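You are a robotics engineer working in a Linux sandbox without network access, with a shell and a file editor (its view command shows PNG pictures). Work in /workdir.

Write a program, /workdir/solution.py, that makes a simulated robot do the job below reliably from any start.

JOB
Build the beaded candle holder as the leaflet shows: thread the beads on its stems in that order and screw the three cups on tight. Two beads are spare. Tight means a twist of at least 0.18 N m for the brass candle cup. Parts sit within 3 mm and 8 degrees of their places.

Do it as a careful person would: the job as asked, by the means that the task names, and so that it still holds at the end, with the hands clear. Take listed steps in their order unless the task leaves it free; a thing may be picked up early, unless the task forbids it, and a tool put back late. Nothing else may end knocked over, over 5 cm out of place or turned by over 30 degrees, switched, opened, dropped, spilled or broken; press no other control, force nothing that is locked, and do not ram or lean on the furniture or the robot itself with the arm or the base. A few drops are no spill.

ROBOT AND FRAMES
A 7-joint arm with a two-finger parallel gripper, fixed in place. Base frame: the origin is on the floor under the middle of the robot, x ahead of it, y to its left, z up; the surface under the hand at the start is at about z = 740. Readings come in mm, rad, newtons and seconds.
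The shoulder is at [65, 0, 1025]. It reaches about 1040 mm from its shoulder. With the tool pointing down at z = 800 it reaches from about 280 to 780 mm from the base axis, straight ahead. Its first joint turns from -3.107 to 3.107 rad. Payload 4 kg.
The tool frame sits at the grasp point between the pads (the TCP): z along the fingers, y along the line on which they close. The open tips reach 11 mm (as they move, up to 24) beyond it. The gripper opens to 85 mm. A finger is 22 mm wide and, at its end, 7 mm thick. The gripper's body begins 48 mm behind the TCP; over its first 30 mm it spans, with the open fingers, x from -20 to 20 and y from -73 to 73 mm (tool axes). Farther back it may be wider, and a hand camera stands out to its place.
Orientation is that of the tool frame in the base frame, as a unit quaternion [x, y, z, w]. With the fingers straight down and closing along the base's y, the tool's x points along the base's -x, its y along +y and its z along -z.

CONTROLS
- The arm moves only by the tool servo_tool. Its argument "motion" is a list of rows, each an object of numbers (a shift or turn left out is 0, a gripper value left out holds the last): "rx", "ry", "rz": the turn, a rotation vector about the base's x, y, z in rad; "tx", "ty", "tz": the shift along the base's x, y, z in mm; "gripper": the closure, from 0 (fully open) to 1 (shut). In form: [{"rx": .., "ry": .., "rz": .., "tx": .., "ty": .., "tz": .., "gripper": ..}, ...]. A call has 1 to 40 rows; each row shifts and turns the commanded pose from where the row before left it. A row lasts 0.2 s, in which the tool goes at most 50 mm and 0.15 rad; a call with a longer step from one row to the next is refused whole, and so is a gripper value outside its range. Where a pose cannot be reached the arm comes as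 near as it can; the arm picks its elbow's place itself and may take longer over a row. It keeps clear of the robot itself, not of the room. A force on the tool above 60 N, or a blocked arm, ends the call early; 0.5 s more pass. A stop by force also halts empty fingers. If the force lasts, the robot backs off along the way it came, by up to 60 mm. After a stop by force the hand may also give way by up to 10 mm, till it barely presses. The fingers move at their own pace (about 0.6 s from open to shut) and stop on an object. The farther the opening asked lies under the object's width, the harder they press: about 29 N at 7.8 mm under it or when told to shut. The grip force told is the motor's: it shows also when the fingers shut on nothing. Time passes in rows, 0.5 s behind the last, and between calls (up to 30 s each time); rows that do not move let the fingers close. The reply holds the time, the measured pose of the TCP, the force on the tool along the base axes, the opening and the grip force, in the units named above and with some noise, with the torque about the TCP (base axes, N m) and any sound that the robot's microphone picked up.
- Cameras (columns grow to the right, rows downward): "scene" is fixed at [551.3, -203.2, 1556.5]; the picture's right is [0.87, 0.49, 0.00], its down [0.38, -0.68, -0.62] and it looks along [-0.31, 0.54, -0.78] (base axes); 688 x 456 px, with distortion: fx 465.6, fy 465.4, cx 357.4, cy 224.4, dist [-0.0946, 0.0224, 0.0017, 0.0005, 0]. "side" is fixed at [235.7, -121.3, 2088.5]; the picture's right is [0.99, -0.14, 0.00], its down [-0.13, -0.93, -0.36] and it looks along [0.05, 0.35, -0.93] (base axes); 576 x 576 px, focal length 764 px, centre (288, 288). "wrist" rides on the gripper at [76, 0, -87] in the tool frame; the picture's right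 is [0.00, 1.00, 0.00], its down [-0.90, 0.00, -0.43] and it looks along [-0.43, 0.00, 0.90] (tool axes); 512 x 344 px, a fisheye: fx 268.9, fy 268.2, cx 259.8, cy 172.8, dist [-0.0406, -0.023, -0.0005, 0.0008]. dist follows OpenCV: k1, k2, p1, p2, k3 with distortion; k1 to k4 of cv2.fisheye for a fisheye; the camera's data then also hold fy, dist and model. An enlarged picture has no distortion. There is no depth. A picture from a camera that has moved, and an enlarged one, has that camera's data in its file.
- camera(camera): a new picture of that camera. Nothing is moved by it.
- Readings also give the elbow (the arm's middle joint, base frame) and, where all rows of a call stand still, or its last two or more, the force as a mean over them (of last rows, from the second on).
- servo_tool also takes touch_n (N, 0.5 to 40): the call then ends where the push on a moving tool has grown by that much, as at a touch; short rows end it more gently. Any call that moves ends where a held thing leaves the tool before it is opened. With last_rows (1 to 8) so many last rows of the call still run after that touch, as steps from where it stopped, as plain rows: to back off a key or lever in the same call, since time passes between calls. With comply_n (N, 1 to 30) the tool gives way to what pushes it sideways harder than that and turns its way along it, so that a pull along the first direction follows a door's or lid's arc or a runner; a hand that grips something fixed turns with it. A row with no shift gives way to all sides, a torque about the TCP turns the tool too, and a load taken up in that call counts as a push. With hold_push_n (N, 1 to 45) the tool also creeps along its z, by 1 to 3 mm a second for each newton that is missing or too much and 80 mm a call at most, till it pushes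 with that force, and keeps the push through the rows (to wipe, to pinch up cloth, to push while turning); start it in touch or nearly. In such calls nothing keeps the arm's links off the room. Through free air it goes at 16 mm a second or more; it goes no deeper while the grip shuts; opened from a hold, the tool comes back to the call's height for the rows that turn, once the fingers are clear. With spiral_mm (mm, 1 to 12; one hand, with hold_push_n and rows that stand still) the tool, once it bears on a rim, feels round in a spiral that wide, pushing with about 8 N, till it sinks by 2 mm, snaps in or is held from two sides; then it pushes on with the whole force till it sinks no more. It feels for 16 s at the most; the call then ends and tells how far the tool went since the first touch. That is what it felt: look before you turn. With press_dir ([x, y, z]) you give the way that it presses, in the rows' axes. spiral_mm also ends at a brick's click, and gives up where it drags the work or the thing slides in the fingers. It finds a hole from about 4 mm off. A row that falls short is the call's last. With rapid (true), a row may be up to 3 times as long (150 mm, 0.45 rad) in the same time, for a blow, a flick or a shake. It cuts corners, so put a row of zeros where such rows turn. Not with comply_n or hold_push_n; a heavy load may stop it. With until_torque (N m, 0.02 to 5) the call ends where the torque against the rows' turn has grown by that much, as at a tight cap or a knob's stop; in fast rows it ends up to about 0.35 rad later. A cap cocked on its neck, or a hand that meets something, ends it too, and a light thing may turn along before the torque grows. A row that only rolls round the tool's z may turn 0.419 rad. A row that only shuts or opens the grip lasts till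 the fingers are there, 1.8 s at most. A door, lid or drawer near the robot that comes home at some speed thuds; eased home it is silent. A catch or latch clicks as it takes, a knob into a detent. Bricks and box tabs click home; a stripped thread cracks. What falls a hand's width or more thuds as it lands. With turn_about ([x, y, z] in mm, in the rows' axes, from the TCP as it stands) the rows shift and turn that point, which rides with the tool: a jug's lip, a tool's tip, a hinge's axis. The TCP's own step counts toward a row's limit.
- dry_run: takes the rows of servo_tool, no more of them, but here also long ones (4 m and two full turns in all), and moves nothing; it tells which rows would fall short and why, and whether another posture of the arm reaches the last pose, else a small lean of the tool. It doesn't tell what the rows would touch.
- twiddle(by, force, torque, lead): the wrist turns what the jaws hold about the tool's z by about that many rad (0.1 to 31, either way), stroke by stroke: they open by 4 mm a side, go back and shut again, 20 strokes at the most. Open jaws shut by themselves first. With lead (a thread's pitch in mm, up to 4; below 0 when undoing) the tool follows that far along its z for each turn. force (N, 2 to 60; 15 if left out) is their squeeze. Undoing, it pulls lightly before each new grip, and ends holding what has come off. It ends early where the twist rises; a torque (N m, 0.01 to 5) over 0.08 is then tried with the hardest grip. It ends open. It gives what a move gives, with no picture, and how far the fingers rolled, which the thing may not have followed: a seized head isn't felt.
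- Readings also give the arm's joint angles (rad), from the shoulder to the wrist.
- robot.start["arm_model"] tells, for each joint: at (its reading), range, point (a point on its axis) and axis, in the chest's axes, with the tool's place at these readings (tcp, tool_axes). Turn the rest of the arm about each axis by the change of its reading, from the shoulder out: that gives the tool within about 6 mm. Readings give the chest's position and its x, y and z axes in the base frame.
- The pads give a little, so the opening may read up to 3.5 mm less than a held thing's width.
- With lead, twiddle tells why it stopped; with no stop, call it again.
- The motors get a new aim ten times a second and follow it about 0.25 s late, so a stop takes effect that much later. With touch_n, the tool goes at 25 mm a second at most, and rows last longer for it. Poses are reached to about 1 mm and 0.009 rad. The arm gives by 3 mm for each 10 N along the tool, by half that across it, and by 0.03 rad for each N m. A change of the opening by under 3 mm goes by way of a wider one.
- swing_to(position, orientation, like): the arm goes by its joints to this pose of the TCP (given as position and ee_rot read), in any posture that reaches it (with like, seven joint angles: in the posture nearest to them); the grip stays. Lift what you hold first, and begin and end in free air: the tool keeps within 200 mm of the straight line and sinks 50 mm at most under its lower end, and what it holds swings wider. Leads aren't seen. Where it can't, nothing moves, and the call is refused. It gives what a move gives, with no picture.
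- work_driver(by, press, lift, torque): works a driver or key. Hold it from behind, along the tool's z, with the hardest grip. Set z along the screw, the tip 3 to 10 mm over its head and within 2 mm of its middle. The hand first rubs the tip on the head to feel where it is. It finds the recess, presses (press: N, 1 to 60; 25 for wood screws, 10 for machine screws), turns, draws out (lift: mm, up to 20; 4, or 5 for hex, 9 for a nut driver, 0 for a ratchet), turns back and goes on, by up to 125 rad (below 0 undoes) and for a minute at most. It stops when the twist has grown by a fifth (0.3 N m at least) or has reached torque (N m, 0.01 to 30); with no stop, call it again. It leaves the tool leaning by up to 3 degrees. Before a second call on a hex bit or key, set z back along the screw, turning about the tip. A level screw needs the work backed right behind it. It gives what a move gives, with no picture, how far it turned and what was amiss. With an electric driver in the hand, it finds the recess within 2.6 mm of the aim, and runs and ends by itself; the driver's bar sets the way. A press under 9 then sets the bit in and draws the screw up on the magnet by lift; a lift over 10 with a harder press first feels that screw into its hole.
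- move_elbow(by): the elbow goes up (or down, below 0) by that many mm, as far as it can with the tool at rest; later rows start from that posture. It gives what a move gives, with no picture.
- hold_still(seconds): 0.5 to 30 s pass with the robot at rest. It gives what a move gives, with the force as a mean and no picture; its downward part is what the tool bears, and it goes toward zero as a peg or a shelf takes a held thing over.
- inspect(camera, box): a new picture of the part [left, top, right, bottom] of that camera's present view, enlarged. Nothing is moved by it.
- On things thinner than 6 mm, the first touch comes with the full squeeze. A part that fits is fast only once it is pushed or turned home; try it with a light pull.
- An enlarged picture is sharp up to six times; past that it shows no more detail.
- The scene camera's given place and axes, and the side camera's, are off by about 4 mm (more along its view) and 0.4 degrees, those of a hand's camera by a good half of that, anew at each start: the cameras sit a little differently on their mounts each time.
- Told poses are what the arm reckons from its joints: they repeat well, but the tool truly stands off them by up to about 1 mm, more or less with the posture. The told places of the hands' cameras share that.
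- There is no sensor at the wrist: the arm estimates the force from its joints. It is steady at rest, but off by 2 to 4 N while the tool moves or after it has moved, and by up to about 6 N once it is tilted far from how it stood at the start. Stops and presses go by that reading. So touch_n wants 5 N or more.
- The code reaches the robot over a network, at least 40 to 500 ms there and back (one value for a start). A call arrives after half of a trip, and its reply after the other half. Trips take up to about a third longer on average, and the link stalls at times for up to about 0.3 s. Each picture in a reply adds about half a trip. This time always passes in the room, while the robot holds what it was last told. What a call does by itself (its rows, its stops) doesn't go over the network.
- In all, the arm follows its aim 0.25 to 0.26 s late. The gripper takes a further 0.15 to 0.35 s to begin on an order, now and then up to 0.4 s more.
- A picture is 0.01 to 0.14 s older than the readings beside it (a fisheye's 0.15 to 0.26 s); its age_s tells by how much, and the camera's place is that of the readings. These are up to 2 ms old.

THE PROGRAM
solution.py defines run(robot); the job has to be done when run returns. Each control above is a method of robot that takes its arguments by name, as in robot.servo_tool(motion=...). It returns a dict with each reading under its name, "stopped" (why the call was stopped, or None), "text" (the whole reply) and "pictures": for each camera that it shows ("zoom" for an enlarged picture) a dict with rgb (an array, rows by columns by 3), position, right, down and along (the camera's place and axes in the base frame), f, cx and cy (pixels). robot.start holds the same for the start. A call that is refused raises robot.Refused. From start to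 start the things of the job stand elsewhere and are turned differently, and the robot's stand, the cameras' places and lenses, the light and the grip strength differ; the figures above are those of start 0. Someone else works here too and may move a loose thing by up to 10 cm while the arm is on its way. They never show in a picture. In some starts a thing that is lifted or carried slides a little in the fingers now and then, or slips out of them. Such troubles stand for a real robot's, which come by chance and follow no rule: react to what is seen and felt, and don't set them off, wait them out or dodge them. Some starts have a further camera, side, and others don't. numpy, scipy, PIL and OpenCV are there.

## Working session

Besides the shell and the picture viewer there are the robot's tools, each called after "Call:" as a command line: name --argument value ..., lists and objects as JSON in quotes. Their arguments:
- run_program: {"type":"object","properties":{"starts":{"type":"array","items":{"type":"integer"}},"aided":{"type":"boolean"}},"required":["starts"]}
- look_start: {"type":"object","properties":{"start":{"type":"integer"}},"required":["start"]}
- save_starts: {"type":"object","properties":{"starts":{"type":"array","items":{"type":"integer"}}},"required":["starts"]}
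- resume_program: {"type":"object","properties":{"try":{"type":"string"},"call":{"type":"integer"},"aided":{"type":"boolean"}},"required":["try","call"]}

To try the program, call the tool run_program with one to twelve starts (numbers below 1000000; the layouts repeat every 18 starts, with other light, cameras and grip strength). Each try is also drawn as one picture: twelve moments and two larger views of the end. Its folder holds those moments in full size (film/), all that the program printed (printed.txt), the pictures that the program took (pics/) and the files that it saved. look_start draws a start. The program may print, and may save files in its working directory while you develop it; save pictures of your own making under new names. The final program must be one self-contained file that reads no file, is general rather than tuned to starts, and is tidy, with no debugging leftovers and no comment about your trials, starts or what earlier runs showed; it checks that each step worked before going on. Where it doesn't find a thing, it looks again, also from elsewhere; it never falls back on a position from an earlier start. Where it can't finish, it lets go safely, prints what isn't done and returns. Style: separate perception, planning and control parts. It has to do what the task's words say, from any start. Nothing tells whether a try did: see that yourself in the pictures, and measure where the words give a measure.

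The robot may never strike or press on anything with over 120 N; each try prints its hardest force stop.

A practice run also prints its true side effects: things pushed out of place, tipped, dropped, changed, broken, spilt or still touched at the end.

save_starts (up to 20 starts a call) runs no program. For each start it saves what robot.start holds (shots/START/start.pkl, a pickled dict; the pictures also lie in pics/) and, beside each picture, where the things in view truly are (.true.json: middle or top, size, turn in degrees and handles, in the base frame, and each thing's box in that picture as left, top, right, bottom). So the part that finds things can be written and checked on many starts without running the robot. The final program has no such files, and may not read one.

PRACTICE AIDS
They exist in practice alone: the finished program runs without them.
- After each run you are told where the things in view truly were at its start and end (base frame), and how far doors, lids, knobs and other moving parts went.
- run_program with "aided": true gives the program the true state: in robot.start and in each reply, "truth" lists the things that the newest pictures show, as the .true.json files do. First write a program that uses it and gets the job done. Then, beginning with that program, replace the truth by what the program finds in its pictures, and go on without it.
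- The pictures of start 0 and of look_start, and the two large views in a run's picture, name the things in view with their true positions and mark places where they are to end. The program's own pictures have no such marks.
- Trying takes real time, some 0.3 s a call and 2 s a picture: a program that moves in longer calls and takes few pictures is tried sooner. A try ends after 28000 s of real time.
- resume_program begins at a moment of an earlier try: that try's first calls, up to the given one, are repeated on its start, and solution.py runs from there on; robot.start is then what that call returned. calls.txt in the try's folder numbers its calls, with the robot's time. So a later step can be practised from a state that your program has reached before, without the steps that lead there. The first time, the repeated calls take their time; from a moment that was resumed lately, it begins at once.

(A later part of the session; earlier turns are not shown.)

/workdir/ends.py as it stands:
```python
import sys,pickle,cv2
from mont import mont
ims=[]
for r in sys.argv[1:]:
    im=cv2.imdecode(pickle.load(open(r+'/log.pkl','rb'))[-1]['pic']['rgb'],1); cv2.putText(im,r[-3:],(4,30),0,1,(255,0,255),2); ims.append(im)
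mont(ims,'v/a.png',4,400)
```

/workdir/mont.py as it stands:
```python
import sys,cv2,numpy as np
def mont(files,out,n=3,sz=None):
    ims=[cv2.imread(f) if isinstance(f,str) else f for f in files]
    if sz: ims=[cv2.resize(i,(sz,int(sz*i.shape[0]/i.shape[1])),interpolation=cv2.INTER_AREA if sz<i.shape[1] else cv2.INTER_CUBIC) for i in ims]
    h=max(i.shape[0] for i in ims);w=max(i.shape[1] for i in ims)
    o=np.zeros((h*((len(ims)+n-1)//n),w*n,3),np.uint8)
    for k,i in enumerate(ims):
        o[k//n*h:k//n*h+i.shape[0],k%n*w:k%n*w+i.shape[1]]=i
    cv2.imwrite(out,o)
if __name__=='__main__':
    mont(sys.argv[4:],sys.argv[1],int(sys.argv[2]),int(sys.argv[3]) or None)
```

Call:
run_program --starts '[108,109,110,111,112,113,114,115,116,117]'

```text
start 108: the program ran to its end; ended at 1142 s after 532 calls; force stops 0; side effects: none; picture: runs/045_start108/film.png
truly, at the start (base frame, mm): orange bicone bead middle [281.0, 344.0, 751.0], turned 22.0 degrees; white disc bead middle [232.0, 678.0, 750.0], turned 116.0 degrees; blue round bead middle [125.0, 379.0, 751.0], turned 150.0 degrees; teal wheel bead middle [-65.0, 660.0, 748.0], turned -27.0 degrees; red barrel bead middle [287.0, 253.0, 754.0], turned -98.0 degrees; black drum bead middle [54.0, 724.0, 755.0], turned 71.0 degrees; white disc bead middle [623.0, 233.0, 745.0], turned 174.0 degrees; red barrel bead middle [138.0, 439.0, 754.0], turned 135.0 degrees; teal wheel bead middle [576.0, 138.0, 748.0], turned 131.0 degrees; orange bicone bead middle [198.0, 396.0, 751.0], turned 176.0 degrees; blue round bead middle [179.0, 700.0, 756.0], turned -155.0 degrees; orange bicone bead middle [468.0, 473.0, 751.0], turned -136.0 degrees; white disc bead middle [386.0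, 144.0, 745.0], turned -176.0 degrees; blue round bead middle [448.0, 254.0, 756.0], turned -29.0 degrees; teal wheel bead middle [470.0, 105.0, 748.0], turned -137.0 degrees; red barrel bead middle [246.0, 453.0, 754.0], turned -145.0 degrees
truly, at the end (base frame, mm): orange bicone bead middle [357.0, 449.0, 781.0], turned 13.0 degrees; white disc bead middle [297.0, 509.0, 795.0], turned 60.0 degrees; blue round bead middle [357.0, 449.0, 814.0], turned 117.0 degrees; teal wheel bead middle [357.0, 449.0, 834.0], turned -83.0 degrees; red barrel bead middle [237.0, 569.0, 856.0], turned -103.0 degrees; black drum bead middle [297.0, 509.0, 780.0], turned 32.0 degrees; white disc bead middle [237.0, 570.0, 798.0], turned -175.0 degrees; red barrel bead middle [297.0, 509.0, 814.0], turned 101.0 degrees; teal wheel bead middle [297.0, 509.0, 836.0], turned 168.0 degrees; orange bicone bead middle [237.0, 569.0, 781.0], turned 138.0 degrees; blue round bead middle [297.0, 510.0, 878.0], turned 168.0 degrees; orange bicone bead middle [297.0, 510.0, 855.0], turned -143.0 degrees; white disc bead middle [357.0, 449.0, 798.0], turned -150.0 degrees; blue round bead middle [237.0, 570.0, 814.0], turned -12.0 degrees; teal wheel bead middle [237.0, 569.0, 834.0], turned -107.0 degrees; red barrel bead middle [357.0, 450.0, 856.0], turned -124.0 degrees

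start 109: the program ran to its end; ended at 1285 s after 532 calls; force stops 0; side effects: none; picture: runs/045_start109/film.png
truly, at the start (base frame, mm): orange bicone bead middle [581.0, 437.0, 751.0], turned 37.0 degrees; white disc bead middle [277.0, 640.0, 745.0], turned 53.0 degrees; blue round bead middle [140.0, 601.0, 756.0], turned 101.0 degrees; teal wheel bead middle [311.0, 598.0, 748.0], turned 147.0 degrees; red barrel bead middle [688.0, 273.0, 754.0], turned -98.0 degrees; black drum bead middle [-20.0, 700.0, 750.0], turned 137.0 degrees; white disc bead middle [414.0, 509.0, 745.0], turned -37.0 degrees; red barrel bead middle [94.0, 459.0, 754.0], turned -171.0 degrees; teal wheel bead middle [364.0, 263.0, 748.0], turned 165.0 degrees; orange bicone bead middle [320.0, 305.0, 751.0], turned 132.0 degrees; blue round bead middle [37.0, 483.0, 751.0], turned 165.0 degrees; orange bicone bead middle [560.0, 184.0, 756.0], turned 4.0 degrees; white disc bead middle [674.0, 360.0, 745.0], turned -108.0 degrees; blue round bead middle [204.0, 319.0, 751.0], turned 138.0 degrees; teal wheel bead middle [396.0, 129.0, 748.0], turned 64.0 degrees; red barrel bead middle [686.0, 144.0, 754.0], turned 87.0 degrees
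truly, at the end (base frame, mm): orange bicone bead middle [427.0, 378.0, 781.0], turned 37.0 degrees; white disc bead middle [367.0, 438.0, 795.0], turned 10.0 degrees; blue round bead middle [308.0, 499.0, 814.0], turned 59.0 degrees; teal wheel bead middle [427.0, 377.0, 834.0], turned 123.0 degrees; red barrel bead middle [367.0, 438.0, 814.0], turned -84.0 degrees; black drum bead middle [368.0, 438.0, 780.0], turned 80.0 degrees; white disc bead middle [307.0, 498.0, 798.0], turned -51.0 degrees; red barrel bead middle [308.0, 498.0, 856.0], turned 145.0 degrees; teal wheel bead middle [367.0, 438.0, 836.0], turned 168.0 degrees; orange bicone bead middle [367.0, 438.0, 855.0], turned 78.0 degrees; blue round bead middle [427.0, 377.0, 814.0], turned 100.0 degrees; orange bicone bead middle [308.0, 498.0, 781.0], turned 41.0 degrees; white disc bead middle [427.0, 378.0, 798.0], turned -96.0 degrees; blue round bead middle [367.0, 438.0, 878.0], turned 175.0 degrees; teal wheel bead middle [308.0, 499.0, 834.0], turned 86.0 degrees; red barrel bead middle [427.0, 378.0, 856.0], turned 117.0 degrees

start 110: the program ran to its end; ended at 1264 s after 542 calls; force stops 0; side effects: none; picture: runs/045_start110/film.png
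truly, at the start (base frame, mm): orange bicone bead middle [676.0, 90.0, 751.0], turned -148.0 degrees; white disc bead middle [459.0, 177.0, 745.0], turned 18.0 degrees; blue round bead middle [649.0, 421.0, 751.0], turned -137.0 degrees; teal wheel bead middle [449.0, 640.0, 748.0], turned 12.0 degrees; red barrel bead middle [592.0, -41.0, 759.0], turned 10.0 degrees; black drum bead middle [481.0, 504.0, 755.0], turned -168.0 degrees; white disc bead middle [707.0, -167.0, 745.0], turned -128.0 degrees; red barrel bead middle [492.0, 552.0, 759.0], turned 61.0 degrees; teal wheel bead middle [379.0, 57.0, 748.0], turned -93.0 degrees; orange bicone bead middle [431.0, 486.0, 756.0], turned 122.0 degrees; blue round bead middle [378.0, 316.0, 751.0], turned 114.0 degrees; orange bicone bead middle [608.0, 24.0, 756.0], turned 134.0 degrees; white disc bead middle [510.0, 28.0, 749.0], turned -160.0 degrees; blue round bead middle [439.0, 115.0, 751.0], turned 120.0 degrees; teal wheel bead middle [483.0, -233.0, 748.0], turned -26.0 degrees; red barrel bead middle [456.0, 274.0, 754.0], turned 157.0 degrees
truly, at the end (base frame, mm): orange bicone bead middle [571.0, 285.0, 781.0], turned -154.0 degrees; white disc bead middle [570.0, 200.0, 795.0], turned -13.0 degrees; blue round bead middle [570.0, 200.0, 878.0], turned 143.0 degrees; teal wheel bead middle [570.0, 115.0, 834.0], turned -48.0 degrees; red barrel bead middle [571.0, 285.0, 856.0], turned 12.0 degrees; black drum bead middle [571.0, 200.0, 780.0], turned 150.0 degrees; white disc bead middle [571.0, 285.0, 798.0], turned -113.0 degrees; red barrel bead middle [571.0, 199.0, 814.0], turned 12.0 degrees; teal wheel bead middle [571.0, 200.0, 836.0], turned -102.0 degrees; orange bicone bead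 middle [570.0, 115.0, 781.0], turned 105.0 degrees; blue round bead middle [570.0, 115.0, 814.0], turned 72.0 degrees; orange bicone bead middle [571.0, 200.0, 855.0], turned 144.0 degrees; white disc bead middle [570.0, 115.0, 798.0], turned -83.0 degrees; blue round bead middle [571.0, 285.0, 814.0], turned 101.0 degrees; teal wheel bead middle [571.0, 285.0, 834.0], turned 3.0 degrees; red barrel bead middle [570.0, 115.0, 856.0], turned 121.0 degrees

start 111: the program ran to its end; ended at 1254 s after 554 calls; force stops 0; side effects: none; picture: runs/045_start111/film.png
truly, at the start (base frame, mm): orange bicone bead middle [480.0, 211.0, 751.0], turned 18.0 degrees; white disc bead middle [682.0, 388.0, 745.0], turned -64.0 degrees; blue round bead middle [378.0, 663.0, 751.0], turned 83.0 degrees; teal wheel bead middle [425.0, 436.0, 748.0], turned 171.0 degrees; red barrel bead middle [656.0, 266.0, 754.0], turned -45.0 degrees; black drum bead middle [361.0, 375.0, 750.0], turned 69.0 degrees; white disc bead middle [368.0, 101.0, 745.0], turned -43.0 degrees; red barrel bead middle [494.0, 499.0, 754.0], turned 121.0 degrees; teal wheel bead middle [747.0, -16.0, 748.0], turned 135.0 degrees; orange bicone bead middle [388.0, 268.0, 751.0], turned -3.0 degrees; blue round bead middle [662.0, 689.0, 751.0], turned 26.0 degrees; orange bicone bead middle [648.0, 213.0, 751.0], turned -74.0 degrees; white disc bead middle [523.0, -22.0, 750.0], turned 76.0 degrees; blue round bead middle [661.0, 68.0, 751.0], turned 132.0 degrees; teal wheel bead middle [524.0, 155.0, 753.0], turned -24.0 degrees; red barrel bead middle [477.0, 99.0, 759.0], turned -76.0 degrees
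truly, at the end (base frame, mm): orange bicone bead middle [570.0, 265.0, 781.0], turned -63.0 degrees; white disc bead middle [570.0, 265.0, 798.0], turned -108.0 degrees; blue round bead middle [570.0, 435.0, 814.0], turned 11.0 degrees; teal wheel bead middle [570.0, 265.0, 834.0], turned 122.0 degrees; red barrel bead middle [570.0, 265.0, 856.0], turned -85.0 degrees; black drum bead middle [570.0, 350.0, 780.0], turned 4.0 degrees; white disc bead middle [570.0, 350.0, 795.0], turned -46.0 degrees; red barrel bead middle [570.0, 435.0, 856.0], turned 72.0 degrees; teal wheel bead middle [570.0, 435.0, 834.0], turned 145.0 degrees; orange bicone bead middle [570.0, 435.0, 781.0], turned -39.0 degrees; blue round bead middle [570.0, 350.0, 878.0], turned -9.0 degrees; orange bicone bead middle [570.0, 350.0, 855.0], turned -34.0 degrees; white disc bead middle [570.0, 435.0, 798.0], turned 79.0 degrees; blue round bead middle [570.0, 265.0, 814.0], turned 101.0 degrees; teal wheel bead middle [570.0, 350.0, 836.0], turned -59.0 degrees; red barrel bead middle [570.0, 350.0, 814.0], turned -88.0 degrees

start 112: the program ran to its end; ended at 1267 s after 543 calls; force stops 0; side effects: none; picture: runs/045_start112/film.png
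truly, at the start (base frame, mm): orange bicone bead middle [502.0, 585.0, 751.0], turned 84.0 degrees; white disc bead middle [177.0, 796.0, 750.0], turned -116.0 degrees; blue round bead middle [57.0, 696.0, 751.0], turned -7.0 degrees; teal wheel bead middle [227.0, 654.0, 751.0], turned -32.0 degrees; red barrel bead middle [378.0, 344.0, 754.0], turned 104.0 degrees; black drum bead middle [104.0, 663.0, 750.0], turned -45.0 degrees; white disc bead middle [418.0, 390.0, 745.0], turned -17.0 degrees; red barrel bead middle [173.0, 711.0, 759.0], turned 122.0 degrees; teal wheel bead middle [761.0, 228.0, 748.0], turned -171.0 degrees; orange bicone bead middle [565.0, 501.0, 751.0], turned 150.0 degrees; blue round bead middle [454.0, 613.0, 751.0], turned 154.0 degrees; orange bicone bead middle [631.0, 449.0, 751.0], turned 52.0 degrees; white disc bead middle [649.0, 381.0, 745.0], turned -47.0 degrees; blue round bead middle [564.0, 225.0, 756.0], turned -104.0 degrees; teal wheel bead middle [719.0, 146.0, 748.0], turned -56.0 degrees; red barrel bead middle [769.0, 306.0, 754.0], turned 142.0 degrees
truly, at the end (base frame, mm): orange bicone bead middle [438.0, 509.0, 855.0], turned 103.0 degrees; white disc bead middle [438.0, 509.0, 795.0], turned -149.0 degrees; blue round bead middle [499.0, 449.0, 814.0], turned -58.0 degrees; teal wheel bead middle [498.0, 449.0, 834.0], turned -95.0 degrees; red barrel bead middle [439.0, 509.0, 814.0], turned 99.0 degrees; black drum bead middle [438.0, 509.0, 780.0], turned -102.0 degrees; white disc bead middle [499.0, 449.0, 798.0], turned -82.0 degrees; red barrel bead middle [378.0, 570.0, 856.0], turned 84.0 degrees; teal wheel bead middle [438.0, 509.0, 836.0], turned -147.0 degrees; orange bicone bead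 middle [379.0, 569.0, 781.0], turned 139.0 degrees; blue round bead middle [438.0, 509.0, 878.0], turned 124.0 degrees; orange bicone bead middle [498.0, 450.0, 781.0], turned 61.0 degrees; white disc bead middle [379.0, 569.0, 798.0], turned -33.0 degrees; blue round bead middle [379.0, 570.0, 814.0], turned -82.0 degrees; teal wheel bead middle [378.0, 570.0, 834.0], turned -25.0 degrees; red barrel bead middle [498.0, 449.0, 856.0], turned 163.0 degrees

start 113: the program ran to its end; ended at 1153 s after 547 calls; force stops 0; side effects: none; picture: runs/045_start113/film.png
truly, at the start (base frame, mm): orange bicone bead middle [622.0, 393.0, 751.0], turned 11.0 degrees; white disc bead middle [187.0, 756.0, 745.0], turned -29.0 degrees; blue round bead middle [291.0, 372.0, 751.0], turned -147.0 degrees; teal wheel bead middle [175.0, 565.0, 753.0], turned -159.0 degrees; red barrel bead middle [372.0, 144.0, 754.0], turned 155.0 degrees; black drum bead middle [50.0, 454.0, 750.0], turned -151.0 degrees; white disc bead middle [511.0, 247.0, 750.0], turned -55.0 degrees; red barrel bead middle [23.0, 531.0, 751.0], turned 124.0 degrees; teal wheel bead middle [726.0, 300.0, 748.0], turned -104.0 degrees; orange bicone bead middle [-4.0, 644.0, 751.0], turned -4.0 degrees; blue round bead middle [105.0, 629.0, 756.0], turned 81.0 degrees; orange bicone bead middle [666.0, 103.0, 751.0], turned 12.0 degrees; white disc bead middle [489.0, 69.0, 748.0], turned -59.0 degrees; blue round bead middle [517.0, 399.0, 751.0], turned -49.0 degrees; teal wheel bead middle [630.0, 291.0, 748.0], turned 55.0 degrees; red barrel bead middle [327.0, 181.0, 754.0], turned 174.0 degrees
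truly, at the end (base frame, mm): orange bicone bead middle [368.0, 438.0, 855.0], turned 4.0 degrees; white disc bead middle [367.0, 438.0, 795.0], turned -61.0 degrees; blue round bead middle [367.0, 438.0, 878.0], turned 153.0 degrees; teal wheel bead middle [427.0, 379.0, 834.0], turned 166.0 degrees; red barrel bead middle [308.0, 499.0, 856.0], turned -172.0 degrees; black drum bead middle [368.0, 439.0, 780.0], turned 127.0 degrees; white disc bead middle [428.0, 378.0, 798.0], turned -32.0 degrees; red barrel bead middle [368.0, 438.0, 814.0], turned 159.0 degrees; teal wheel bead middle [368.0, 438.0, 836.0], turned -79.0 degrees; orange bicone bead middle [428.0, 378.0, 781.0], turned -60.0 degrees; blue round bead middle [308.0, 498.0, 814.0], turned 31.0 degrees; orange bicone bead middle [308.0, 499.0, 781.0], turned 53.0 degrees; white disc bead middle [308.0, 499.0, 798.0], turned -27.0 degrees; blue round bead middle [428.0, 378.0, 814.0], turned -47.0 degrees; teal wheel bead middle [308.0, 499.0, 834.0], turned 72.0 degrees; red barrel bead middle [428.0, 379.0, 856.0], turned -176.0 degrees

start 114: the program ran to its end; ended at 1177 s after 561 calls; force stops 0; side effects: none; picture: runs/045_start114/film.png
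truly, at the start (base frame, mm): orange bicone bead middle [671.0, 149.0, 751.0], turned -18.0 degrees; white disc bead middle [471.0, 222.0, 745.0], turned -120.0 degrees; blue round bead middle [479.0, 149.0, 751.0], turned 79.0 degrees; teal wheel bead middle [380.0, 282.0, 748.0], turned 16.0 degrees; red barrel bead middle [365.0, 58.0, 754.0], turned 56.0 degrees; black drum bead middle [476.0, 617.0, 750.0], turned 148.0 degrees; white disc bead middle [416.0, -128.0, 749.0], turned -15.0 degrees; red barrel bead middle [415.0, 603.0, 754.0], turned 46.0 degrees; teal wheel bead middle [472.0, -107.0, 753.0], turned 79.0 degrees; orange bicone bead middle [584.0, 426.0, 756.0], turned -109.0 degrees; blue round bead middle [675.0, 599.0, 751.0], turned -102.0 degrees; orange bicone bead middle [371.0, -230.0, 751.0], turned 55.0 degrees; white disc bead middle [652.0, 42.0, 745.0], turned -35.0 degrees; blue round bead middle [425.0, 40.0, 751.0], turned 40.0 degrees; teal wheel bead middle [719.0, -143.0, 748.0], turned 101.0 degrees; red barrel bead middle [548.0, -273.0, 754.0], turned -91.0 degrees
truly, at the end (base frame, mm): orange bicone bead middle [571.0, 150.0, 855.0], turned -34.0 degrees; white disc bead middle [571.0, 150.0, 795.0], turned -89.0 degrees; blue round bead middle [570.0, 65.0, 814.0], turned 33.0 degrees; teal wheel bead middle [570.0, 65.0, 834.0], turned 33.0 degrees; red barrel bead middle [570.0, 65.0, 856.0], turned 44.0 degrees; black drum bead middle [570.0, 150.0, 780.0], turned 94.0 degrees; white disc bead middle [571.0, 235.0, 798.0], turned -38.0 degrees; red barrel bead middle [571.0, 150.0, 814.0], turned -9.0 degrees; teal wheel bead middle [571.0, 235.0, 834.0], turned 94.0 degrees; orange bicone bead middle [570.0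, 65.0, 781.0], turned -143.0 degrees; blue round bead middle [570.0, 150.0, 878.0], turned -163.0 degrees; orange bicone bead middle [571.0, 235.0, 781.0], turned 93.0 degrees; white disc bead middle [570.0, 64.0, 798.0], turned -60.0 degrees; blue round bead middle [570.0, 235.0, 814.0], turned 32.0 degrees; teal wheel bead middle [570.0, 150.0, 836.0], turned 114.0 degrees; red barrel bead middle [571.0, 235.0, 856.0], turned -63.0 degrees

start 115: the program ran to its end; ended at 1177 s after 542 calls; force stops 0; side effects: none; picture: runs/045_start115/film.png
truly, at the start (base frame, mm): orange bicone bead middle [554.0, 500.0, 751.0], turned 56.0 degrees; white disc bead middle [448.0, 635.0, 745.0], turned -120.0 degrees; blue round bead middle [47.0, 649.0, 751.0], turned -43.0 degrees; teal wheel bead middle [11.0, 777.0, 748.0], turned 100.0 degrees; red barrel bead middle [388.0, 414.0, 754.0], turned 10.0 degrees; black drum bead middle [88.0, 574.0, 750.0], turned -114.0 degrees; white disc bead middle [530.0, 138.0, 745.0], turned 49.0 degrees; red barrel bead middle [78.0, 722.0, 759.0], turned -130.0 degrees; teal wheel bead middle [348.0, 347.0, 748.0], turned -36.0 degrees; orange bicone bead middle [104.0, 779.0, 756.0], turned 4.0 degrees; blue round bead middle [254.0, 577.0, 751.0], turned 172.0 degrees; orange bicone bead middle [786.0, 326.0, 751.0], turned 61.0 degrees; white disc bead middle [477.0, 374.0, 750.0], turned -132.0 degrees; blue round bead middle [693.0, 402.0, 751.0], turned -7.0 degrees; teal wheel bead middle [603.0, 202.0, 751.0], turned 125.0 degrees; red barrel bead middle [318.0, 386.0, 754.0], turned 147.0 degrees
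truly, at the end (base frame, mm): orange bicone bead middle [344.0, 605.0, 781.0], turned 57.0 degrees; white disc bead middle [403.0, 544.0, 795.0], turned -132.0 degrees; blue round bead middle [343.0, 604.0, 814.0], turned -89.0 degrees; teal wheel bead middle [463.0, 484.0, 834.0], turned 66.0 degrees; red barrel bead middle [463.0, 484.0, 856.0], turned -29.0 degrees; black drum bead middle [403.0, 545.0, 780.0], turned -152.0 degrees; white disc bead middle [343.0, 605.0, 798.0], turned 70.0 degrees; red barrel bead middle [403.0, 544.0, 814.0], turned -165.0 degrees; teal wheel bead middle [403.0, 545.0, 836.0], turned -83.0 degrees; orange bicone bead middle [464.0, 484.0, 781.0], turned -20.0 degrees; blue round bead middle [463.0, 484.0, 814.0], turned 145.0 degrees; orange bicone bead middle [403.0, 544.0, 855.0], turned 79.0 degrees; white disc bead middle [463.0, 485.0, 798.0], turned -48.0 degrees; blue round bead middle [403.0, 544.0, 878.0], turned 6.0 degrees; teal wheel bead middle [343.0, 605.0, 834.0], turned 178.0 degrees; red barrel bead middle [343.0, 604.0, 856.0], turned 133.0 degrees

start 116: the program ran to its end; ended at 1596 s after 830 calls; force stops 0; side effects: none; picture: runs/045_start116/film.png
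truly, at the start (base frame, mm): orange bicone bead middle [472.0, 281.0, 756.0], turned 162.0 degrees; white disc bead middle [312.0, 394.0, 745.0], turned -15.0 degrees; blue round bead middle [227.0, 509.0, 751.0], turned 2.0 degrees; teal wheel bead middle [-33.0, 763.0, 748.0], turned 83.0 degrees; red barrel bead middle [410.0, 203.0, 754.0], turned 178.0 degrees; black drum bead middle [273.0, 759.0, 750.0], turned -36.0 degrees; white disc bead middle [725.0, 420.0, 745.0], turned 151.0 degrees; red barrel bead middle [257.0, 458.0, 754.0], turned 16.0 degrees; teal wheel bead middle [390.0, 340.0, 748.0], turned 115.0 degrees; orange bicone bead middle [224.0, 791.0, 751.0], turned -113.0 degrees; blue round bead middle [142.0, 474.0, 751.0], turned 38.0 degrees; orange bicone bead middle [503.0, 211.0, 756.0], turned 23.0 degrees; white disc bead middle [690.0, 182.0, 745.0], turned -128.0 degrees; blue round bead middle [281.0, 311.0, 751.0], turned 42.0 degrees; teal wheel bead middle [585.0, 457.0, 748.0], turned -37.0 degrees; red barrel bead middle [627.0, 254.0, 759.0], turned -62.0 degrees
truly, at the end (base frame, mm): orange bicone bead middle [428.0, 449.0, 781.0], turned 162.0 degrees; white disc bead middle [368.0, 509.0, 795.0], turned 0.0 degrees; blue round bead middle [368.0, 509.0, 878.0], turned -26.0 degrees; teal wheel bead middle [368.0, 510.0, 836.0], turned 32.0 degrees; red barrel bead middle [428.0, 449.0, 856.0], turned -170.0 degrees; black drum bead middle [367.0, 509.0, 780.0], turned -63.0 degrees; white disc bead middle [427.0, 449.0, 798.0], turned 167.0 degrees; red barrel bead middle [368.0, 510.0, 814.0], turned -13.0 degrees; teal wheel bead middle [428.0, 449.0, 834.0], turned 114.0 degrees; orange bicone bead middle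 [368.0, 510.0, 855.0], turned -147.0 degrees; blue round bead middle [428.0, 449.0, 814.0], turned 3.0 degrees; orange bicone bead middle [307.0, 569.0, 781.0], turned 42.0 degrees; white disc bead middle [308.0, 569.0, 798.0], turned -104.0 degrees; blue round bead middle [308.0, 570.0, 814.0], turned 61.0 degrees; teal wheel bead middle [308.0, 569.0, 834.0], turned -35.0 degrees; red barrel bead middle [307.0, 569.0, 856.0], turned -42.0 degrees

start 117: the program ran to its end; ended at 1219 s after 546 calls; force stops 0; side effects: none; picture: runs/045_start117/film.png
truly, at the start (base frame, mm): orange bicone bead middle [331.0, 250.0, 751.0], turned -38.0 degrees; white disc bead middle [329.0, 696.0, 745.0], turned -84.0 degrees; blue round bead middle [180.0, 476.0, 751.0], turned -135.0 degrees; teal wheel bead middle [109.0, 480.0, 748.0], turned 137.0 degrees; red barrel bead middle [236.0, 533.0, 754.0], turned 54.0 degrees; black drum bead middle [4.0, 601.0, 750.0], turned -160.0 degrees; white disc bead middle [561.0, 228.0, 750.0], turned 82.0 degrees; red barrel bead middle [288.0, 449.0, 754.0], turned 140.0 degrees; teal wheel bead middle [467.0, 530.0, 748.0], turned 74.0 degrees; orange bicone bead middle [151.0, 675.0, 756.0], turned -42.0 degrees; blue round bead middle [-33.0, 650.0, 751.0], turned -83.0 degrees; orange bicone bead middle [680.0, 166.0, 751.0], turned -165.0 degrees; white disc bead middle [432.0, 167.0, 745.0], turned -135.0 degrees; blue round bead middle [366.0, 386.0, 751.0], turned 76.0 degrees; teal wheel bead middle [710.0, 211.0, 748.0], turned -158.0 degrees; red barrel bead middle [555.0, 438.0, 759.0], turned -84.0 degrees
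truly, at the end (base frame, mm): orange bicone bead middle [367.0, 509.0, 855.0], turned -35.0 degrees; white disc bead middle [367.0, 509.0, 795.0], turned -88.0 degrees; blue round bead middle [308.0, 569.0, 814.0], turned -171.0 degrees; teal wheel bead middle [427.0, 449.0, 834.0], turned 97.0 degrees; red barrel bead middle [308.0, 570.0, 856.0], turned 27.0 degrees; black drum bead middle [367.0, 509.0, 780.0], turned 134.0 degrees; white disc bead middle [428.0, 449.0, 798.0], turned 99.0 degrees; red barrel bead middle [427.0, 449.0, 856.0], turned 120.0 degrees; teal wheel bead middle [368.0, 509.0, 836.0], turned 65.0 degrees; orange bicone bead middle [427.0, 449.0, 781.0], turned -76.0 degrees; blue round bead middle [427.0, 449.0, 814.0], turned -139.0 degrees; orange bicone bead middle [308.0, 569.0, 781.0], turned -135.0 degrees; white disc bead middle [308.0, 570.0, 798.0], turned -116.0 degrees; blue round bead middle [367.0, 509.0, 878.0], turned 38.0 degrees; teal wheel bead middle [308.0, 569.0, 834.0], turned -127.0 degrees; red barrel bead middle [368.0, 509.0, 814.0], turned -78.0 degrees
```

```bash
cd /workdir; python3 brief.py runs/045_* | cut -c1-230; python3 ends.py runs/045_*
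```

```text
##### runs/045_start108
   agreeing [0.84 0.53 2.35 0.71 0.26 0.79 0.38] [-1.50  1.07 -0.58]
cal [-1.50  1.07 -0.58] [ 0.02 -0.17 -0.05] [296.40 508.20 899.81]
stems [  0.28   0.01 146.67] -0.01 [1, 0, 2]
survey [black 1.2 blue 0.8 blue 1.2 blue 1.2 cup 1.3 cup 1.7 cup 1.9 green 0.9 orange 0.6 orange 0.8 orange 1.3 pink 1.3 red 0.7 red 1.2 red 1.3 teal 0.7 teal 0.7 teal 0.8 white 1.1 white 1.2 white 1.3]
== blue 1 call 317
   tip [-0.12  0.50 -0.00] sup 0.45 share 1.00 tilt 3 depth 31
   [329 servo_tool t=513.4] sttouch| None | [295.4, 508.5, 924.3] [-0.3, -0.8, 0.1] 26.4
== cup 0 call 336
wrench 45.6 41.5 idle -0.01 twists [0.31 0.18 0.28 0.37 0.48 0.36 0.57 0.47]
   twist 0.44 turned 25.4
stems [ -0.62   0.61 146.67] 0.03 [1, 0, 2]
== cup 2 call 400
wrench 44.8 41.4 idle 0.01 twists [0.31 0.37 0.43 0.20 0.49 0.38 0.51 0.62]
   twist 0.42 turned 25.2
stems [  0.45   0.03 146.67] 0.02 [1, 0, 2]
== cup 1 call 464
wrench 45.2 42.4 idle 0.02 twists [0.38 0.37 0.34 0.41 0.41 0.32 0.34 0.17 0.68]
   twist 0.37 turned 25.4
stems [  0.02  -0.04 146.67] 0.08 [1, 0, 2]
LEFT [] parts [('pink', array([113.84, 780.84, 749.50])), ('green', array([102.85, 602.86, 753.00]))]
  min sup {'loose': 0.76, 'held': 0.67, 'tip': 0.45, 'stack': 0.6} gaps -0.1..4.4 tip max 0.8 ins max 1.0
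##### runs/045_start109
   agreeing [0.31 1.41 1.08 0.87 0.13 1.28 0.30] [ 0.39  0.94 -3.20]
cal [ 0.39  0.94 -3.20] [ 0.01 -0.07  0.09] [368.05 438.91 899.85]
stems [  0.41   0.10 146.67] -0.03 [1, 0, 2]
survey [black 0.6 blue 0.8 blue 1.0 blue 1.7 cup 1.1 cup 1.1 cup 1.1 green 0.8 orange 1.1 orange 1.3 orange 1.3 pink 1.1 red 0.8 red 1.0 red 1.7 teal 0.5 teal 0.8 teal 0.9 white 1.3 white 1.6 white 1.8]
== cup 0 call 334
wrench 45.5 41.9 idle -0.11 twists [ 0.00  0.20  0.27  0.39  0.03  0.47 -0.01  0.59]
   twist 0.40 turned 25.4
stems [ -0.35   0.18 146.67] -0.10 [1, 0, 2]
== cup 2 call 398
wrench 45.2 41.5 idle -0.11 twists [0.13 0.27 0.16 0.35 0.20 0.36 0.58 0.19]
   twist 0.42 turned 25.6
stems [  0.06  -0.52 146.67] -0.06 [1, 0, 2]
== cup 1 call 462
wrench 45.5 41.5 idle -0.16 twists [ 0.24  0.09  0.21  0.23 -0.14  0.21 -0.15  0.46  0.31  0.29  0.61]
   twist 0.45 turned 25.6
stems [  0.14   0.10 146.67] -0.17 [1, 0, 2]
LEFT [] parts [('pink', array([139.72, 685.98, 749.50])), ('green', array([141.74, 506.56, 753.00])), ('black', array([451.93, 327.98, 751.50]))]
  min sup {'loose': 0.77, 'held': 0.67, 'tip': 0.6, 'stack': 0.6} gaps -0.4..3.8 tip max 0.7 ins max 1.0
##### runs/045_start110
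   agreeing [0.40 1.73 1.03 0.15 0.75 1.28 1.06] [ 0.57 -0.30 -3.07]
cal [ 0.57 -0.30 -3.07] [0.07 0.12 0.08] [569.75 200.50 899.80]
stems [  0.32  -0.12 146.67] -0.03 [1, 0, 2]
survey [black 1.3 blue 0.7 blue 0.8 blue 1.0 cup 1.2 cup 1.3 cup 1.3 green 0.8 orange 0.9 orange 1.2 orange 1.5 pink 1.1 red 0.5 red 1.2 red 1.5 teal 0.5 teal 0.6 teal 1.0 white 1.1 white 1.5 white 1.8]
== white 2 call 119
   loose white [510.44  28.01 750.80] tilt 20 sup 0.82 hole 0.79 share 1.00 height 1.5
   loose white [509.79  27.82 750.79] tilt 20 sup 0.80 hole 0.82 share 1.00 height 1.5
== blue 2 call 177
   [190 servo_tool t=337.4] sttouch| None | [570.5, 114.7, 890.0] [1.2, -2.4, -0.4] 26.5
== orange 1 call 305
   held [ 4.35 -0.28 10.36] [ 0.20 -0.13 -0.97] moved 8.6 14deg sup 0.83 hole 0.00 share 0.96
== cup 0 call 341
wrench 45.1 24.2 idle -0.01 twists [0.15 0.33 0.44 0.40 0.36 0.48 0.38 0.03]
   twist 0.36 turned 25.4
stems [  0.30   0.10 146.67] -0.30 [1, 0, 2]
== cup 2 call 405
   recentre
wrench 45.1 24.0 idle -0.03 twists [0.06 0.14 0.20 0.24 0.25 0.25 0.33 0.58]
   twist 0.34 turned 25.1
stems [  0.18  -0.01 146.67] 0.23 [1, 0, 2]
== cup 1 call 471
wrench 44.7 25.0 idle 0.00 twists [0.27 0.26 0.29 0.32 0.27 0.46 0.31 0.44]
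   twist 0.35 turned 25.4
stems [  0.09  -0.27 146.67] -0.15 [1, 0, 2]
LEFT [] parts [('pink', array([575.99, 541.47, 749.50])), ('green', array([458.01, 411.06, 753.00])), ('black', array([549.30,  65.67, 751.50]))]
  min sup {'loose': 0.76, 'held': 0.65, 'tip': 0.58, 'stack': 0.62} gaps 0.6..3.4 tip max 0.8 ins max 1.0
##### runs/045_start111
   agreeing [0.49 1.87 1.00 0.32 0.41 0.46 0.69] [-0.72 -0.29 -3.14]
cal [-0.72 -0.29 -3.14] [ 0.05 -0.05 -0.07] [569.60 349.99 899.85]
stems [  0.15   0.13 146.67] 0.11 [1, 0, 2]
survey [black 0.7 blue 1.2 blue 1.2 blue 1.3 cup 0.9 cup 1.7 green 0.8 orange 1.3 orange 1.4 orange 1.5 pink 1.3 red 0.2 red 0.7 red 1.2 teal 0.7 teal 0.8 teal 1.5 white 0.5 white 1.1 white 1.6 white 1.8]
== black 1 call 82
  TROUBLE the black part is no longer where it was
== white 2 call 123
  TROUBLE the white part has slipped out
== cup 0 call 352
   inserted depth 6.3 of 10.0 [0.42 0.09] lean 0.4 [0.9, -3.2, 4.9]
   recentre
wrench 45.2 19.2 idle -0.01 twists [0.38 0.27 0.26 0.21 0.30 0.39 0.38 0.37]
   twist 0.34 turned 25.4
stems [  0.16   0.15 146.67] -0.27 [1, 0, 2]
== cup 2 call 417
   recentre
wrench 45.6 20.3 idle 0.03 twists [0.32 0.34 0.30 0.42 0.48 0.47 0.46 0.37]
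   twist 0.38 turned 25.4
stems [  0.12  -0.46 146.67] 0.02 [1, 0, 2]
== cup 1 call 483
wrench 45.6 20.0 idle 0.01 twists [0.06 0.30 0.26 0.33 0.39 0.34 0.45 0.39]
   twist 0.35 turned 25.6
stems [  0.30   0.11 146.67] 0.11 [1, 0, 2]
LEFT [] parts [('pink', array([581.71, 686.51, 749.50])), ('green', array([457.48, 560.20, 753.00]))]
  min sup {'loose': 0.79, 'held': 0.68, 'tip': 0.62, 'stack': 0.65} gaps 0.3..4.2 tip max 0.4 ins max 1.0
##### runs/045_start112
   agreeing [0.87 0.15 0.68 0.50 0.27 1.64 0.46] [ 3.67 -1.69 -1.05]
cal [ 3.67 -1.69 -1.05] [0.04 0.05 0.01] [437.80 509.07 900.03]
stems [  0.39  -0.12 146.67] 0.01 [1, 0, 2]
survey [black 0.4 blue 0.8 blue 1.0 blue 1.2 cup 0.9 cup 1.2 green 1.2 orange 1.3 orange 1.4 orange 1.9 pink 1.3 red 0.3 red 0.9 red 1.6 teal 0.7 teal 0.9 teal 1.2 white 0.6 white 1.3 white 1.4 white 1.7]
== orange 2 call 64
  TROUBLE the orange part is no longer where it was
== white 2 call 123
  TROUBLE the white part is no longer where it was
== teal 2 call 236
   loose teal [226.23 654.71 752.51] tilt 23 sup 0.85 hole 0.89 share 1.00 height 1.1
== cup 0 call 344
wrench 45.2 31.4 idle 0.00 twists [0.29 0.47 0.26 0.18 0.38 0.38 0.52 0.31]
   twist 0.34 turned 25.4
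stems [ -0.43   0.28 146.67] 0.01 [1, 0, 2]
== cup 2 call 410
   inserted depth 6.4 of 10.0 [0.29 0.21] lean 0.3 [-2.8, -0.7, 6.8]
wrench 45.2 32.7 idle 0.02 twists [-0.12 -0.01  0.34  0.34  0.17  0.54  0.56  0.42]
   twist 0.38 turned 25.1
stems [  0.32  -0.10 146.67] 0.09 [1, 0, 2]
== cup 1 call 475
wrench 45.6 32.2 idle 0.01 twists [0.27 0.44 0.45 0.49 0.36 0.57 0.32 0.58]
   twist 0.45 turned 25.8
stems [ -0.10   0.07 146.67] -0.18 [1, 0, 2]
LEFT [] parts [('green', array([307.72, 670.16, 753.00])), ('pink', array([234.73, 833.29, 749.50])), ('black', array([523.51, 396.70, 751.50]))]
  min sup {'loose': 0.77, 'held': 0.64, 'tip': 0.58, 'stack': 0.61} gaps 0.9..3.1 tip max 0.6 ins max 1.1
##### runs/045_start113
   agreeing [1.67 1.71 2.30 0.57 0.84 0.32 0.50] [-0.35 -1.68  3.80]
cal [-0.35 -1.68  3.80] [ 0.11 -0.16 -0.25] [368.13 439.66 899.86]
stems [  0.35   0.13 146.67] -0.13 [1, 0, 2]
survey [black 0.6 blue 1.0 blue 1.3 blue 1.6 cup 0.4 cup 1.0 cup 1.9 green 0.9 orange 1.0 orange 1.2 orange 1.6 pink 1.3 red 0.7 red 1.1 red 1.2 teal 0.3 teal 0.9 teal 1.3 white 1.1 white 1.6 white 1.8]
== white 0 call 103
   loose white [490.48  69.61 749.25] tilt 12 sup 0.81 hole 0.81 share 1.00 height 1.5
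== red 1 call 193
   loose red [ 22.89 532.69 751.82] tilt 85 sup 0.89 hole 0.53 share 1.00 height 0.5
   loose red [ 24.08 533.73 751.74] tilt 85 sup 0.85 hole 0.78 share 1.00 height 0.4
   grasp cost 5.4 tilt 36 swivel -48
   [209 servo_tool t=325.9] sttouch| None | [355.5, 428.8, 925.8] [-2.1, -1.5, -0.7] 22.3
   inserted depth 0.6 of 52.0 [0.17 0.14] lean 0.2 [-2.1, -1.5, -0.7]
  TROUBLE the stem missed the hole of the red part
   untwist [0.503, 0.494, -0.85, 1.127, 0.365, 1.667, -0.283]
   tip [ 0.80 -0.94 -0.00] sup 0.71 share 1.00 tilt 51 depth 52
== cup 0 call 351
wrench 45.1 31.2 idle 0.01 twists [0.34 0.19 0.25 0.42 0.35 0.43 0.37 0.52]
   twist 0.38 turned 25.6
stems [ -0.30   0.41 146.67] -0.15 [1, 0, 2]
== cup 2 call 415
   recentre
wrench 45.1 31.8 idle 0.09 twists [0.36 0.24 0.09 0.46 0.56 0.58 0.37 0.80]
   twist 0.39 turned 25.6
stems [  0.37   0.08 146.67] 0.23 [1, 0, 2]
== cup 1 call 481
   grasp cost 5.5 tilt 0 swivel 15
wrench 44.9 31.6 idle 0.08 twists [0.44 0.28 0.47 0.42 0.38 0.53 0.50 0.56]
   twist 0.40 turned 25.6
stems [  0.01   0.10 146.67] 0.00 [1, 0, 2]
LEFT [] parts [('pink', array([139.09, 684.81, 749.50])), ('green', array([139.14, 509.48, 753.00]))]
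  min sup {'loose': 0.78, 'held': 0.68, 'tip': 0.6, 'stack': 0.66} gaps -0.2..3.2 tip max 1.2 ins max 1.1
##### runs/045_start114
   agreeing [0.89 1.09 1.13 1.23 0.26 1.44 0.85] [-1.06  1.74 -3.83]
cal [-1.06  1.74 -3.83] [ 0.00 -0.21  0.08] [569.58 149.87 899.75]
stems [  0.15  -0.11 146.67] -0.13 [1, 0, 2]
survey [black 0.6 blue 0.5 blue 0.8 blue 0.9 cup 1.1 cup 1.3 green 0.9 orange 1.0 orange 1.5 orange 1.5 pink 1.3 red 0.7 red 1.0 red 1.5 teal 0.7 teal 1.2 teal 1.2 white 0.6 white 0.9 white 1.2 white 1.2]
== white 0 call 100
   loose white [ 415.39 -128.26  750.35] tilt 18 sup 0.83 hole 0.81 share 1.00 height 1.4
== white 2 call 118
  TROUBLE the white part is no longer where it was
== teal 2 call 231
  TROUBLE the teal part is no longer where it was
== teal 1 call 254
survey [blue 1.6 cup 2.6 cup 3.7 cup 4.7 green 4.2 orange 4.3 pink 3.0 red 1.5 red 2.5 teal 0.8]
== cup 0 call 366
wrench 45.1 20.8 idle -0.12 twists [0.05 0.25 0.13 0.14 0.18 0.18 0.31 0.25 0.27]
   twist 0.34 turned 25.4
stems [  0.23   0.28 146.67] -0.24 [1, 0, 2]
== cup 2 call 431
wrench 45.1 21.4 idle -0.11 twists [0.15 0.13 0.20 0.12 0.33 0.43 0.44 0.53]
   twist 0.45 turned 25.6
stems [  0.24   0.05 146.67] 0.29 [1, 0, 2]
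== cup 1 call 494
wrench 45.6 21.7 idle -0.16 twists [0.10 0.19 0.29 0.28 0.09 0.18 0.23 0.21]
   twist 0.37 turned 25.6
stems [  0.37  -0.14 146.67] 0.04 [1, 0, 2]
LEFT [] parts [('pink', array([605.78, 488.34, 749.50])), ('green', array([477.53, 365.29, 753.00]))]
  min sup {'loose': 0.8, 'held': 0.61, 'tip': 0.59, 'stack': 0.64} gaps -0.4..2.8 tip max 0.7 ins max 0.8
##### runs/045_start115
   agreeing [0.92 3.19 1.51 0.29 0.53 0.54 1.41] [-0.53 -0.70 -1.29]
cal [-0.53 -0.70 -1.29] [ 0.11 -0.01  0.11] [403.17 543.88 899.71]
stems [  0.50   0.03 146.67] -0.03 [1, 0, 2]
survey [black 0.6 blue 1.0 blue 1.3 blue 1.5 cup 0.6 cup 1.1 cup 1.3 green 1.3 orange 1.0 orange 1.0 orange 1.5 pink 1.4 red 0.6 red 0.7 red 0.7 teal 0.5 teal 0.9 teal 0.9 white 1.1 white 1.8 white 1.9]
== orange 2 call 64
   held [ 3.50  0.32 13.29] [ 0.28 -0.01 -0.96] moved 7.4 1deg sup 0.83 hole 0.00 share 0.93
== white 2 call 118
   loose white [478.14 373.76 751.11] tilt 22 sup 0.83 hole 0.84 share 1.00 height 1.5
   loose white [477.45 373.31 751.61] tilt 22 sup 0.80 hole 0.83 share 1.00 height 2.0
== red 1 call 194
   held [ 2.85  0.15 10.38] [ 0.05 -0.00 -1.00] moved 5.9 0deg sup 0.86 hole 0.75 share 0.77
== teal 0 call 212
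   loose teal [604.05 202.12 752.40] tilt 18 sup 0.82 hole 0.85 share 1.00 height 1.6
   loose teal [603.45 201.06 751.20] tilt 18 sup 0.85 hole 0.83 share 1.00 height 0.4
== cup 0 call 341
   recentre
wrench 45.3 21.3 idle -0.15 twists [ 0.31  0.10  0.29  0.18 -0.11  0.23  0.20  0.35  0.39]
   twist 0.37 turned 25.4
stems [ -0.36   0.23 146.67] -0.08 [1, 0, 2]
== cup 2 call 409
wrench 45.6 23.1 idle -0.14 twists [-0.03  0.26  0.07  0.44  0.35  0.46  0.45  0.44]
   twist 0.51 turned 25.1
stems [  0.31  -0.19 146.67] 0.04 [1, 0, 2]
== cup 1 call 473
wrench 45.3 21.7 idle -0.08 twists [0.12 0.15 0.41 0.32 0.19 0.16 0.19 0.30]
   twist 0.34 turned 25.4
stems [  0.14  -0.02 146.67] -0.10 [1, 0, 2]
LEFT [] parts [('green', array([198.53, 634.74, 753.00])), ('pink', array([174.41, 810.62, 749.50])), ('white', array([388.99, 185.32, 746.50])), ('black', array([485.16, 432.94, 751.50]))]
  min sup {'loose': 0.79, 'held': 0.67, 'tip': 0.61, 'stack': 0.64} gaps 0.3..3.5 tip max 0.6 ins max 0.8
##### runs/045_start116
   agreeing [0.74 2.97 1.93 0.42 1.12 0.11 0.44] [-0.73  0.26 -1.75]
cal [-0.73  0.26 -1.75] [0.05 0.13 0.05] [367.85 508.69 899.78]
stems [  0.56   0.14 146.67] -0.01 [1, 0, 2]
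survey [black 0.8 blue 0.5 blue 0.8 blue 0.9 cup 1.1 cup 1.5 cup 1.6 green 0.8 orange 1.1 orange 1.5 orange 1.7 pink 1.3 red 0.2 red 1.2 red 1.8 teal 0.5 teal 0.6 teal 1.4 white 1.2 white 1.2 white 1.8]
== white 2 call 119
  TROUBLE the white part is no longer where it was
== white 1 call 142
   grasp cost 6.6 tilt 15 swivel -15
== blue 0 call 160
   held [-0.26  1.03 11.98] [ 0.01 -0.17 -0.98] moved 0.9 10deg sup 0.75 hole 0.82 share 0.86
== cup 0 call 342
wrench 45.1 24.4 idle -0.02 twists [0.31 0.26 0.41 0.32 0.35 0.45 0.50 0.58]
   twist 0.45 turned 25.1
stems [ -0.54   0.35 146.67] -0.06 [1, 0, 2]
== cup 2 call 406
wrench 45.1 23.3 idle -0.01 twists [0.31 0.19 0.18 0.48 0.52 0.64 0.34 0.33]
   twist 0.43 turned 25.4
stems [  0.25  -0.22 146.67] 0.10 [1, 0, 2]
== cup 1 call 470
   [479 servo_tool t=981.5] stopped in row 8: the held thing left the tool; the commanded pose is now the measured one | thud | [355.2, 497.3, 957.4] [1.0, -1.2, -0.5] 0.0
  TROUBLE stopped in row 8: the held thing left the tool; the commanded pose is now the measured one
stems [ -0.02   0.16 140.00] -0.05 [0, 2]
  settled cup 1 None t 1041.8
survey [cup 0.6 green 3.9 pink 2.7]
   loose cup [304.33 489.06 767.47] tilt 109 sup 0.33 hole 0.00 share 1.00 height 6.9
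  TROUBLE the cup part is not clearly seen
   untwist [1.243, 0.379, 0.22, 1.154, -0.079, 1.62, 0.072]
   loose cup [303.79 488.63 770.03] tilt 109 sup 0.37 hole 0.00 share 1.00 height 9.4
  TROUBLE the cup part is not clearly seen
   untwist [1.26, 0.379, 0.255, 1.155, -0.094, 1.618, 0.087]
   loose cup [304.46 489.11 764.89] tilt 111 sup 0.31 hole 0.00 share 1.00 height 4.7
  TROUBLE the cup part is not clearly seen
   untwist [0.703, 0.478, -0.799, 1.133, -2.8, -1.655, 2.869]
survey [cup 2.8 green 5.6 pink 3.7]
   loose cup [303.65 489.84 764.11] tilt 111 sup 0.36 hole 0.00 share 1.00 height 3.8
  TROUBLE the cup part is not clearly seen
survey [cup 3.9 green 6.5 pink 4.6]
   loose cup [305.07 491.94 767.34] tilt 108 sup 0.30 hole 0.00 share 1.00 height 6.6
  TROUBLE the cup part is not clearly seen
survey [cup 4.9 green 7.4 pink 5.5]
   loose cup [304.95 491.84 767.52] tilt 106 sup 0.32 hole 0.00 share 1.00 height 6.5
  TROUBLE the cup part is not clearly seen
   untwist [0.686, 0.487, -0.806, 1.124, 0.347, 1.665, -0.272]
survey [cup 6.0 green 8.7 pink 6.5]
survey [cup 1.2 green 1.6 pink 1.2]
   loose cup [304.07 488.23 768.98] tilt 110 sup 0.35 hole 0.00 share 1.00 height 8.5
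  TROUBLE the cup part is not clearly seen
   untwist [1.052, 0.384, -0.084, 1.143, 0.033, 1.62, -0.024]
   loose cup [303.73 488.50 769.54] tilt 109 sup 0.35 hole 0.00 share 1.00 height 9.0
  TROUBLE the cup part is not clearly seen
   untwist [1.223, 0.375, 0.192, 1.161, -0.072, 1.613, 0.065]
   loose cup [304.95 491.96 767.64] tilt 108 sup 0.31 hole 0.00 share 1.00 height 6.9
  TROUBLE the cup part is not clearly seen
survey [cup 3.3 green 3.3 pink 2.1]
   loose cup [306.12 491.32 762.77] tilt 106 sup 0.38 hole 0.00 share 1.00 height 1.7
  TROUBLE the cup part is not clearly seen
survey [cup 4.4 green 4.2 pink 3.1]
   loose cup [304.19 489.07 765.10] tilt 111 sup 0.31 hole 0.00 share 1.00 height 4.9
  TROUBLE the cup part is not clearly seen
   untwist [1.19, 0.38, 0.086, 1.143, -0.033, 1.621, 0.03]
survey [cup 5.6 green 5.0 pink 3.9]
   loose cup [304.46 489.55 764.23] tilt 112 sup 0.32 hole 0.00 share 1.00 height 3.8
  TROUBLE the cup part is not clearly seen
   untwist [1.285, 0.374, 0.286, 1.164, -0.103, 1.609, 0.087]
survey [cup 6.7 green 6.3 pink 4.8]
survey [cup 1.2 green 1.6 pink 1.2]
   loose cup [304.70 491.67 767.77] tilt 107 sup 0.32 hole 0.00 share 1.00 height 6.8
  TROUBLE the cup part is not clearly seen
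CANNOT GO ON the cup part does not go on its stem
LEFT ['the middle stem lacks: cup'] parts [('pink', array([139.21, 755.73, 749.50])), ('green', array([141.16, 576.37, 753.00])), ('cup', array([302.72, 488.75, 760.50]))]
  min sup {'loose': 0.3, 'held': 0.65, 'tip': 0.62, 'stack': 0.64} gaps 0.1..3.6 tip max 0.9 ins max 1.0
##### runs/045_start117
   agreeing [0.86 2.48 1.39 0.74 0.33 0.77 0.61] [0.75 0.26 1.11]
cal [0.75 0.26 1.11] [ 0.06 -0.07  0.26] [367.86 508.57 899.81]
stems [  0.45   0.12 146.67] -0.05 [1, 0, 2]
survey [black 1.0 blue 0.8 blue 0.8 blue 1.5 cup 0.8 cup 1.3 cup 1.7 green 0.9 orange 0.7 orange 0.7 orange 1.1 pink 1.3 red 0.8 red 1.2 red 1.2 teal 0.6 teal 0.7 teal 1.1 white 1.2 white 1.3 white 1.6]
== cup 0 call 334
wrench 45.3 42.0 idle -0.03 twists [0.30 0.35 0.51 0.36 0.22 0.57 0.80 0.31]
   twist 0.50 turned 25.6
stems [ -0.69   0.43 146.67] -0.15 [1, 0, 2]
== cup 2 call 398
wrench 45.6 40.3 idle 0.04 twists [0.09 0.51 0.45 0.40 0.36 0.55 0.81 0.42]
   twist 0.46 turned 25.4
stems [  0.38  -0.32 146.67] 0.01 [1, 0, 2]
== cup 1 call 463
   grasp cost 7.7 tilt 6 swivel 0
   put down [ 0.84 -0.04 -0.09]
wrench 45.3 41.0 idle 0.01 twists [0.12 0.36 0.23 0.49 0.43 0.48 0.53 0.57]
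   twist 0.45 turned 25.7
stems [  0.12   0.18 146.67] -0.01 [1, 0, 2]
LEFT [] parts [('pink', array([136.38, 754.06, 749.50])), ('green', array([138.70, 578.67, 753.00]))]
  min sup {'loose': 0.78, 'held': 0.66, 'tip': 0.59, 'stack': 0.64} gaps 0.4..3.7 tip max 0.7 ins max 0.8
```

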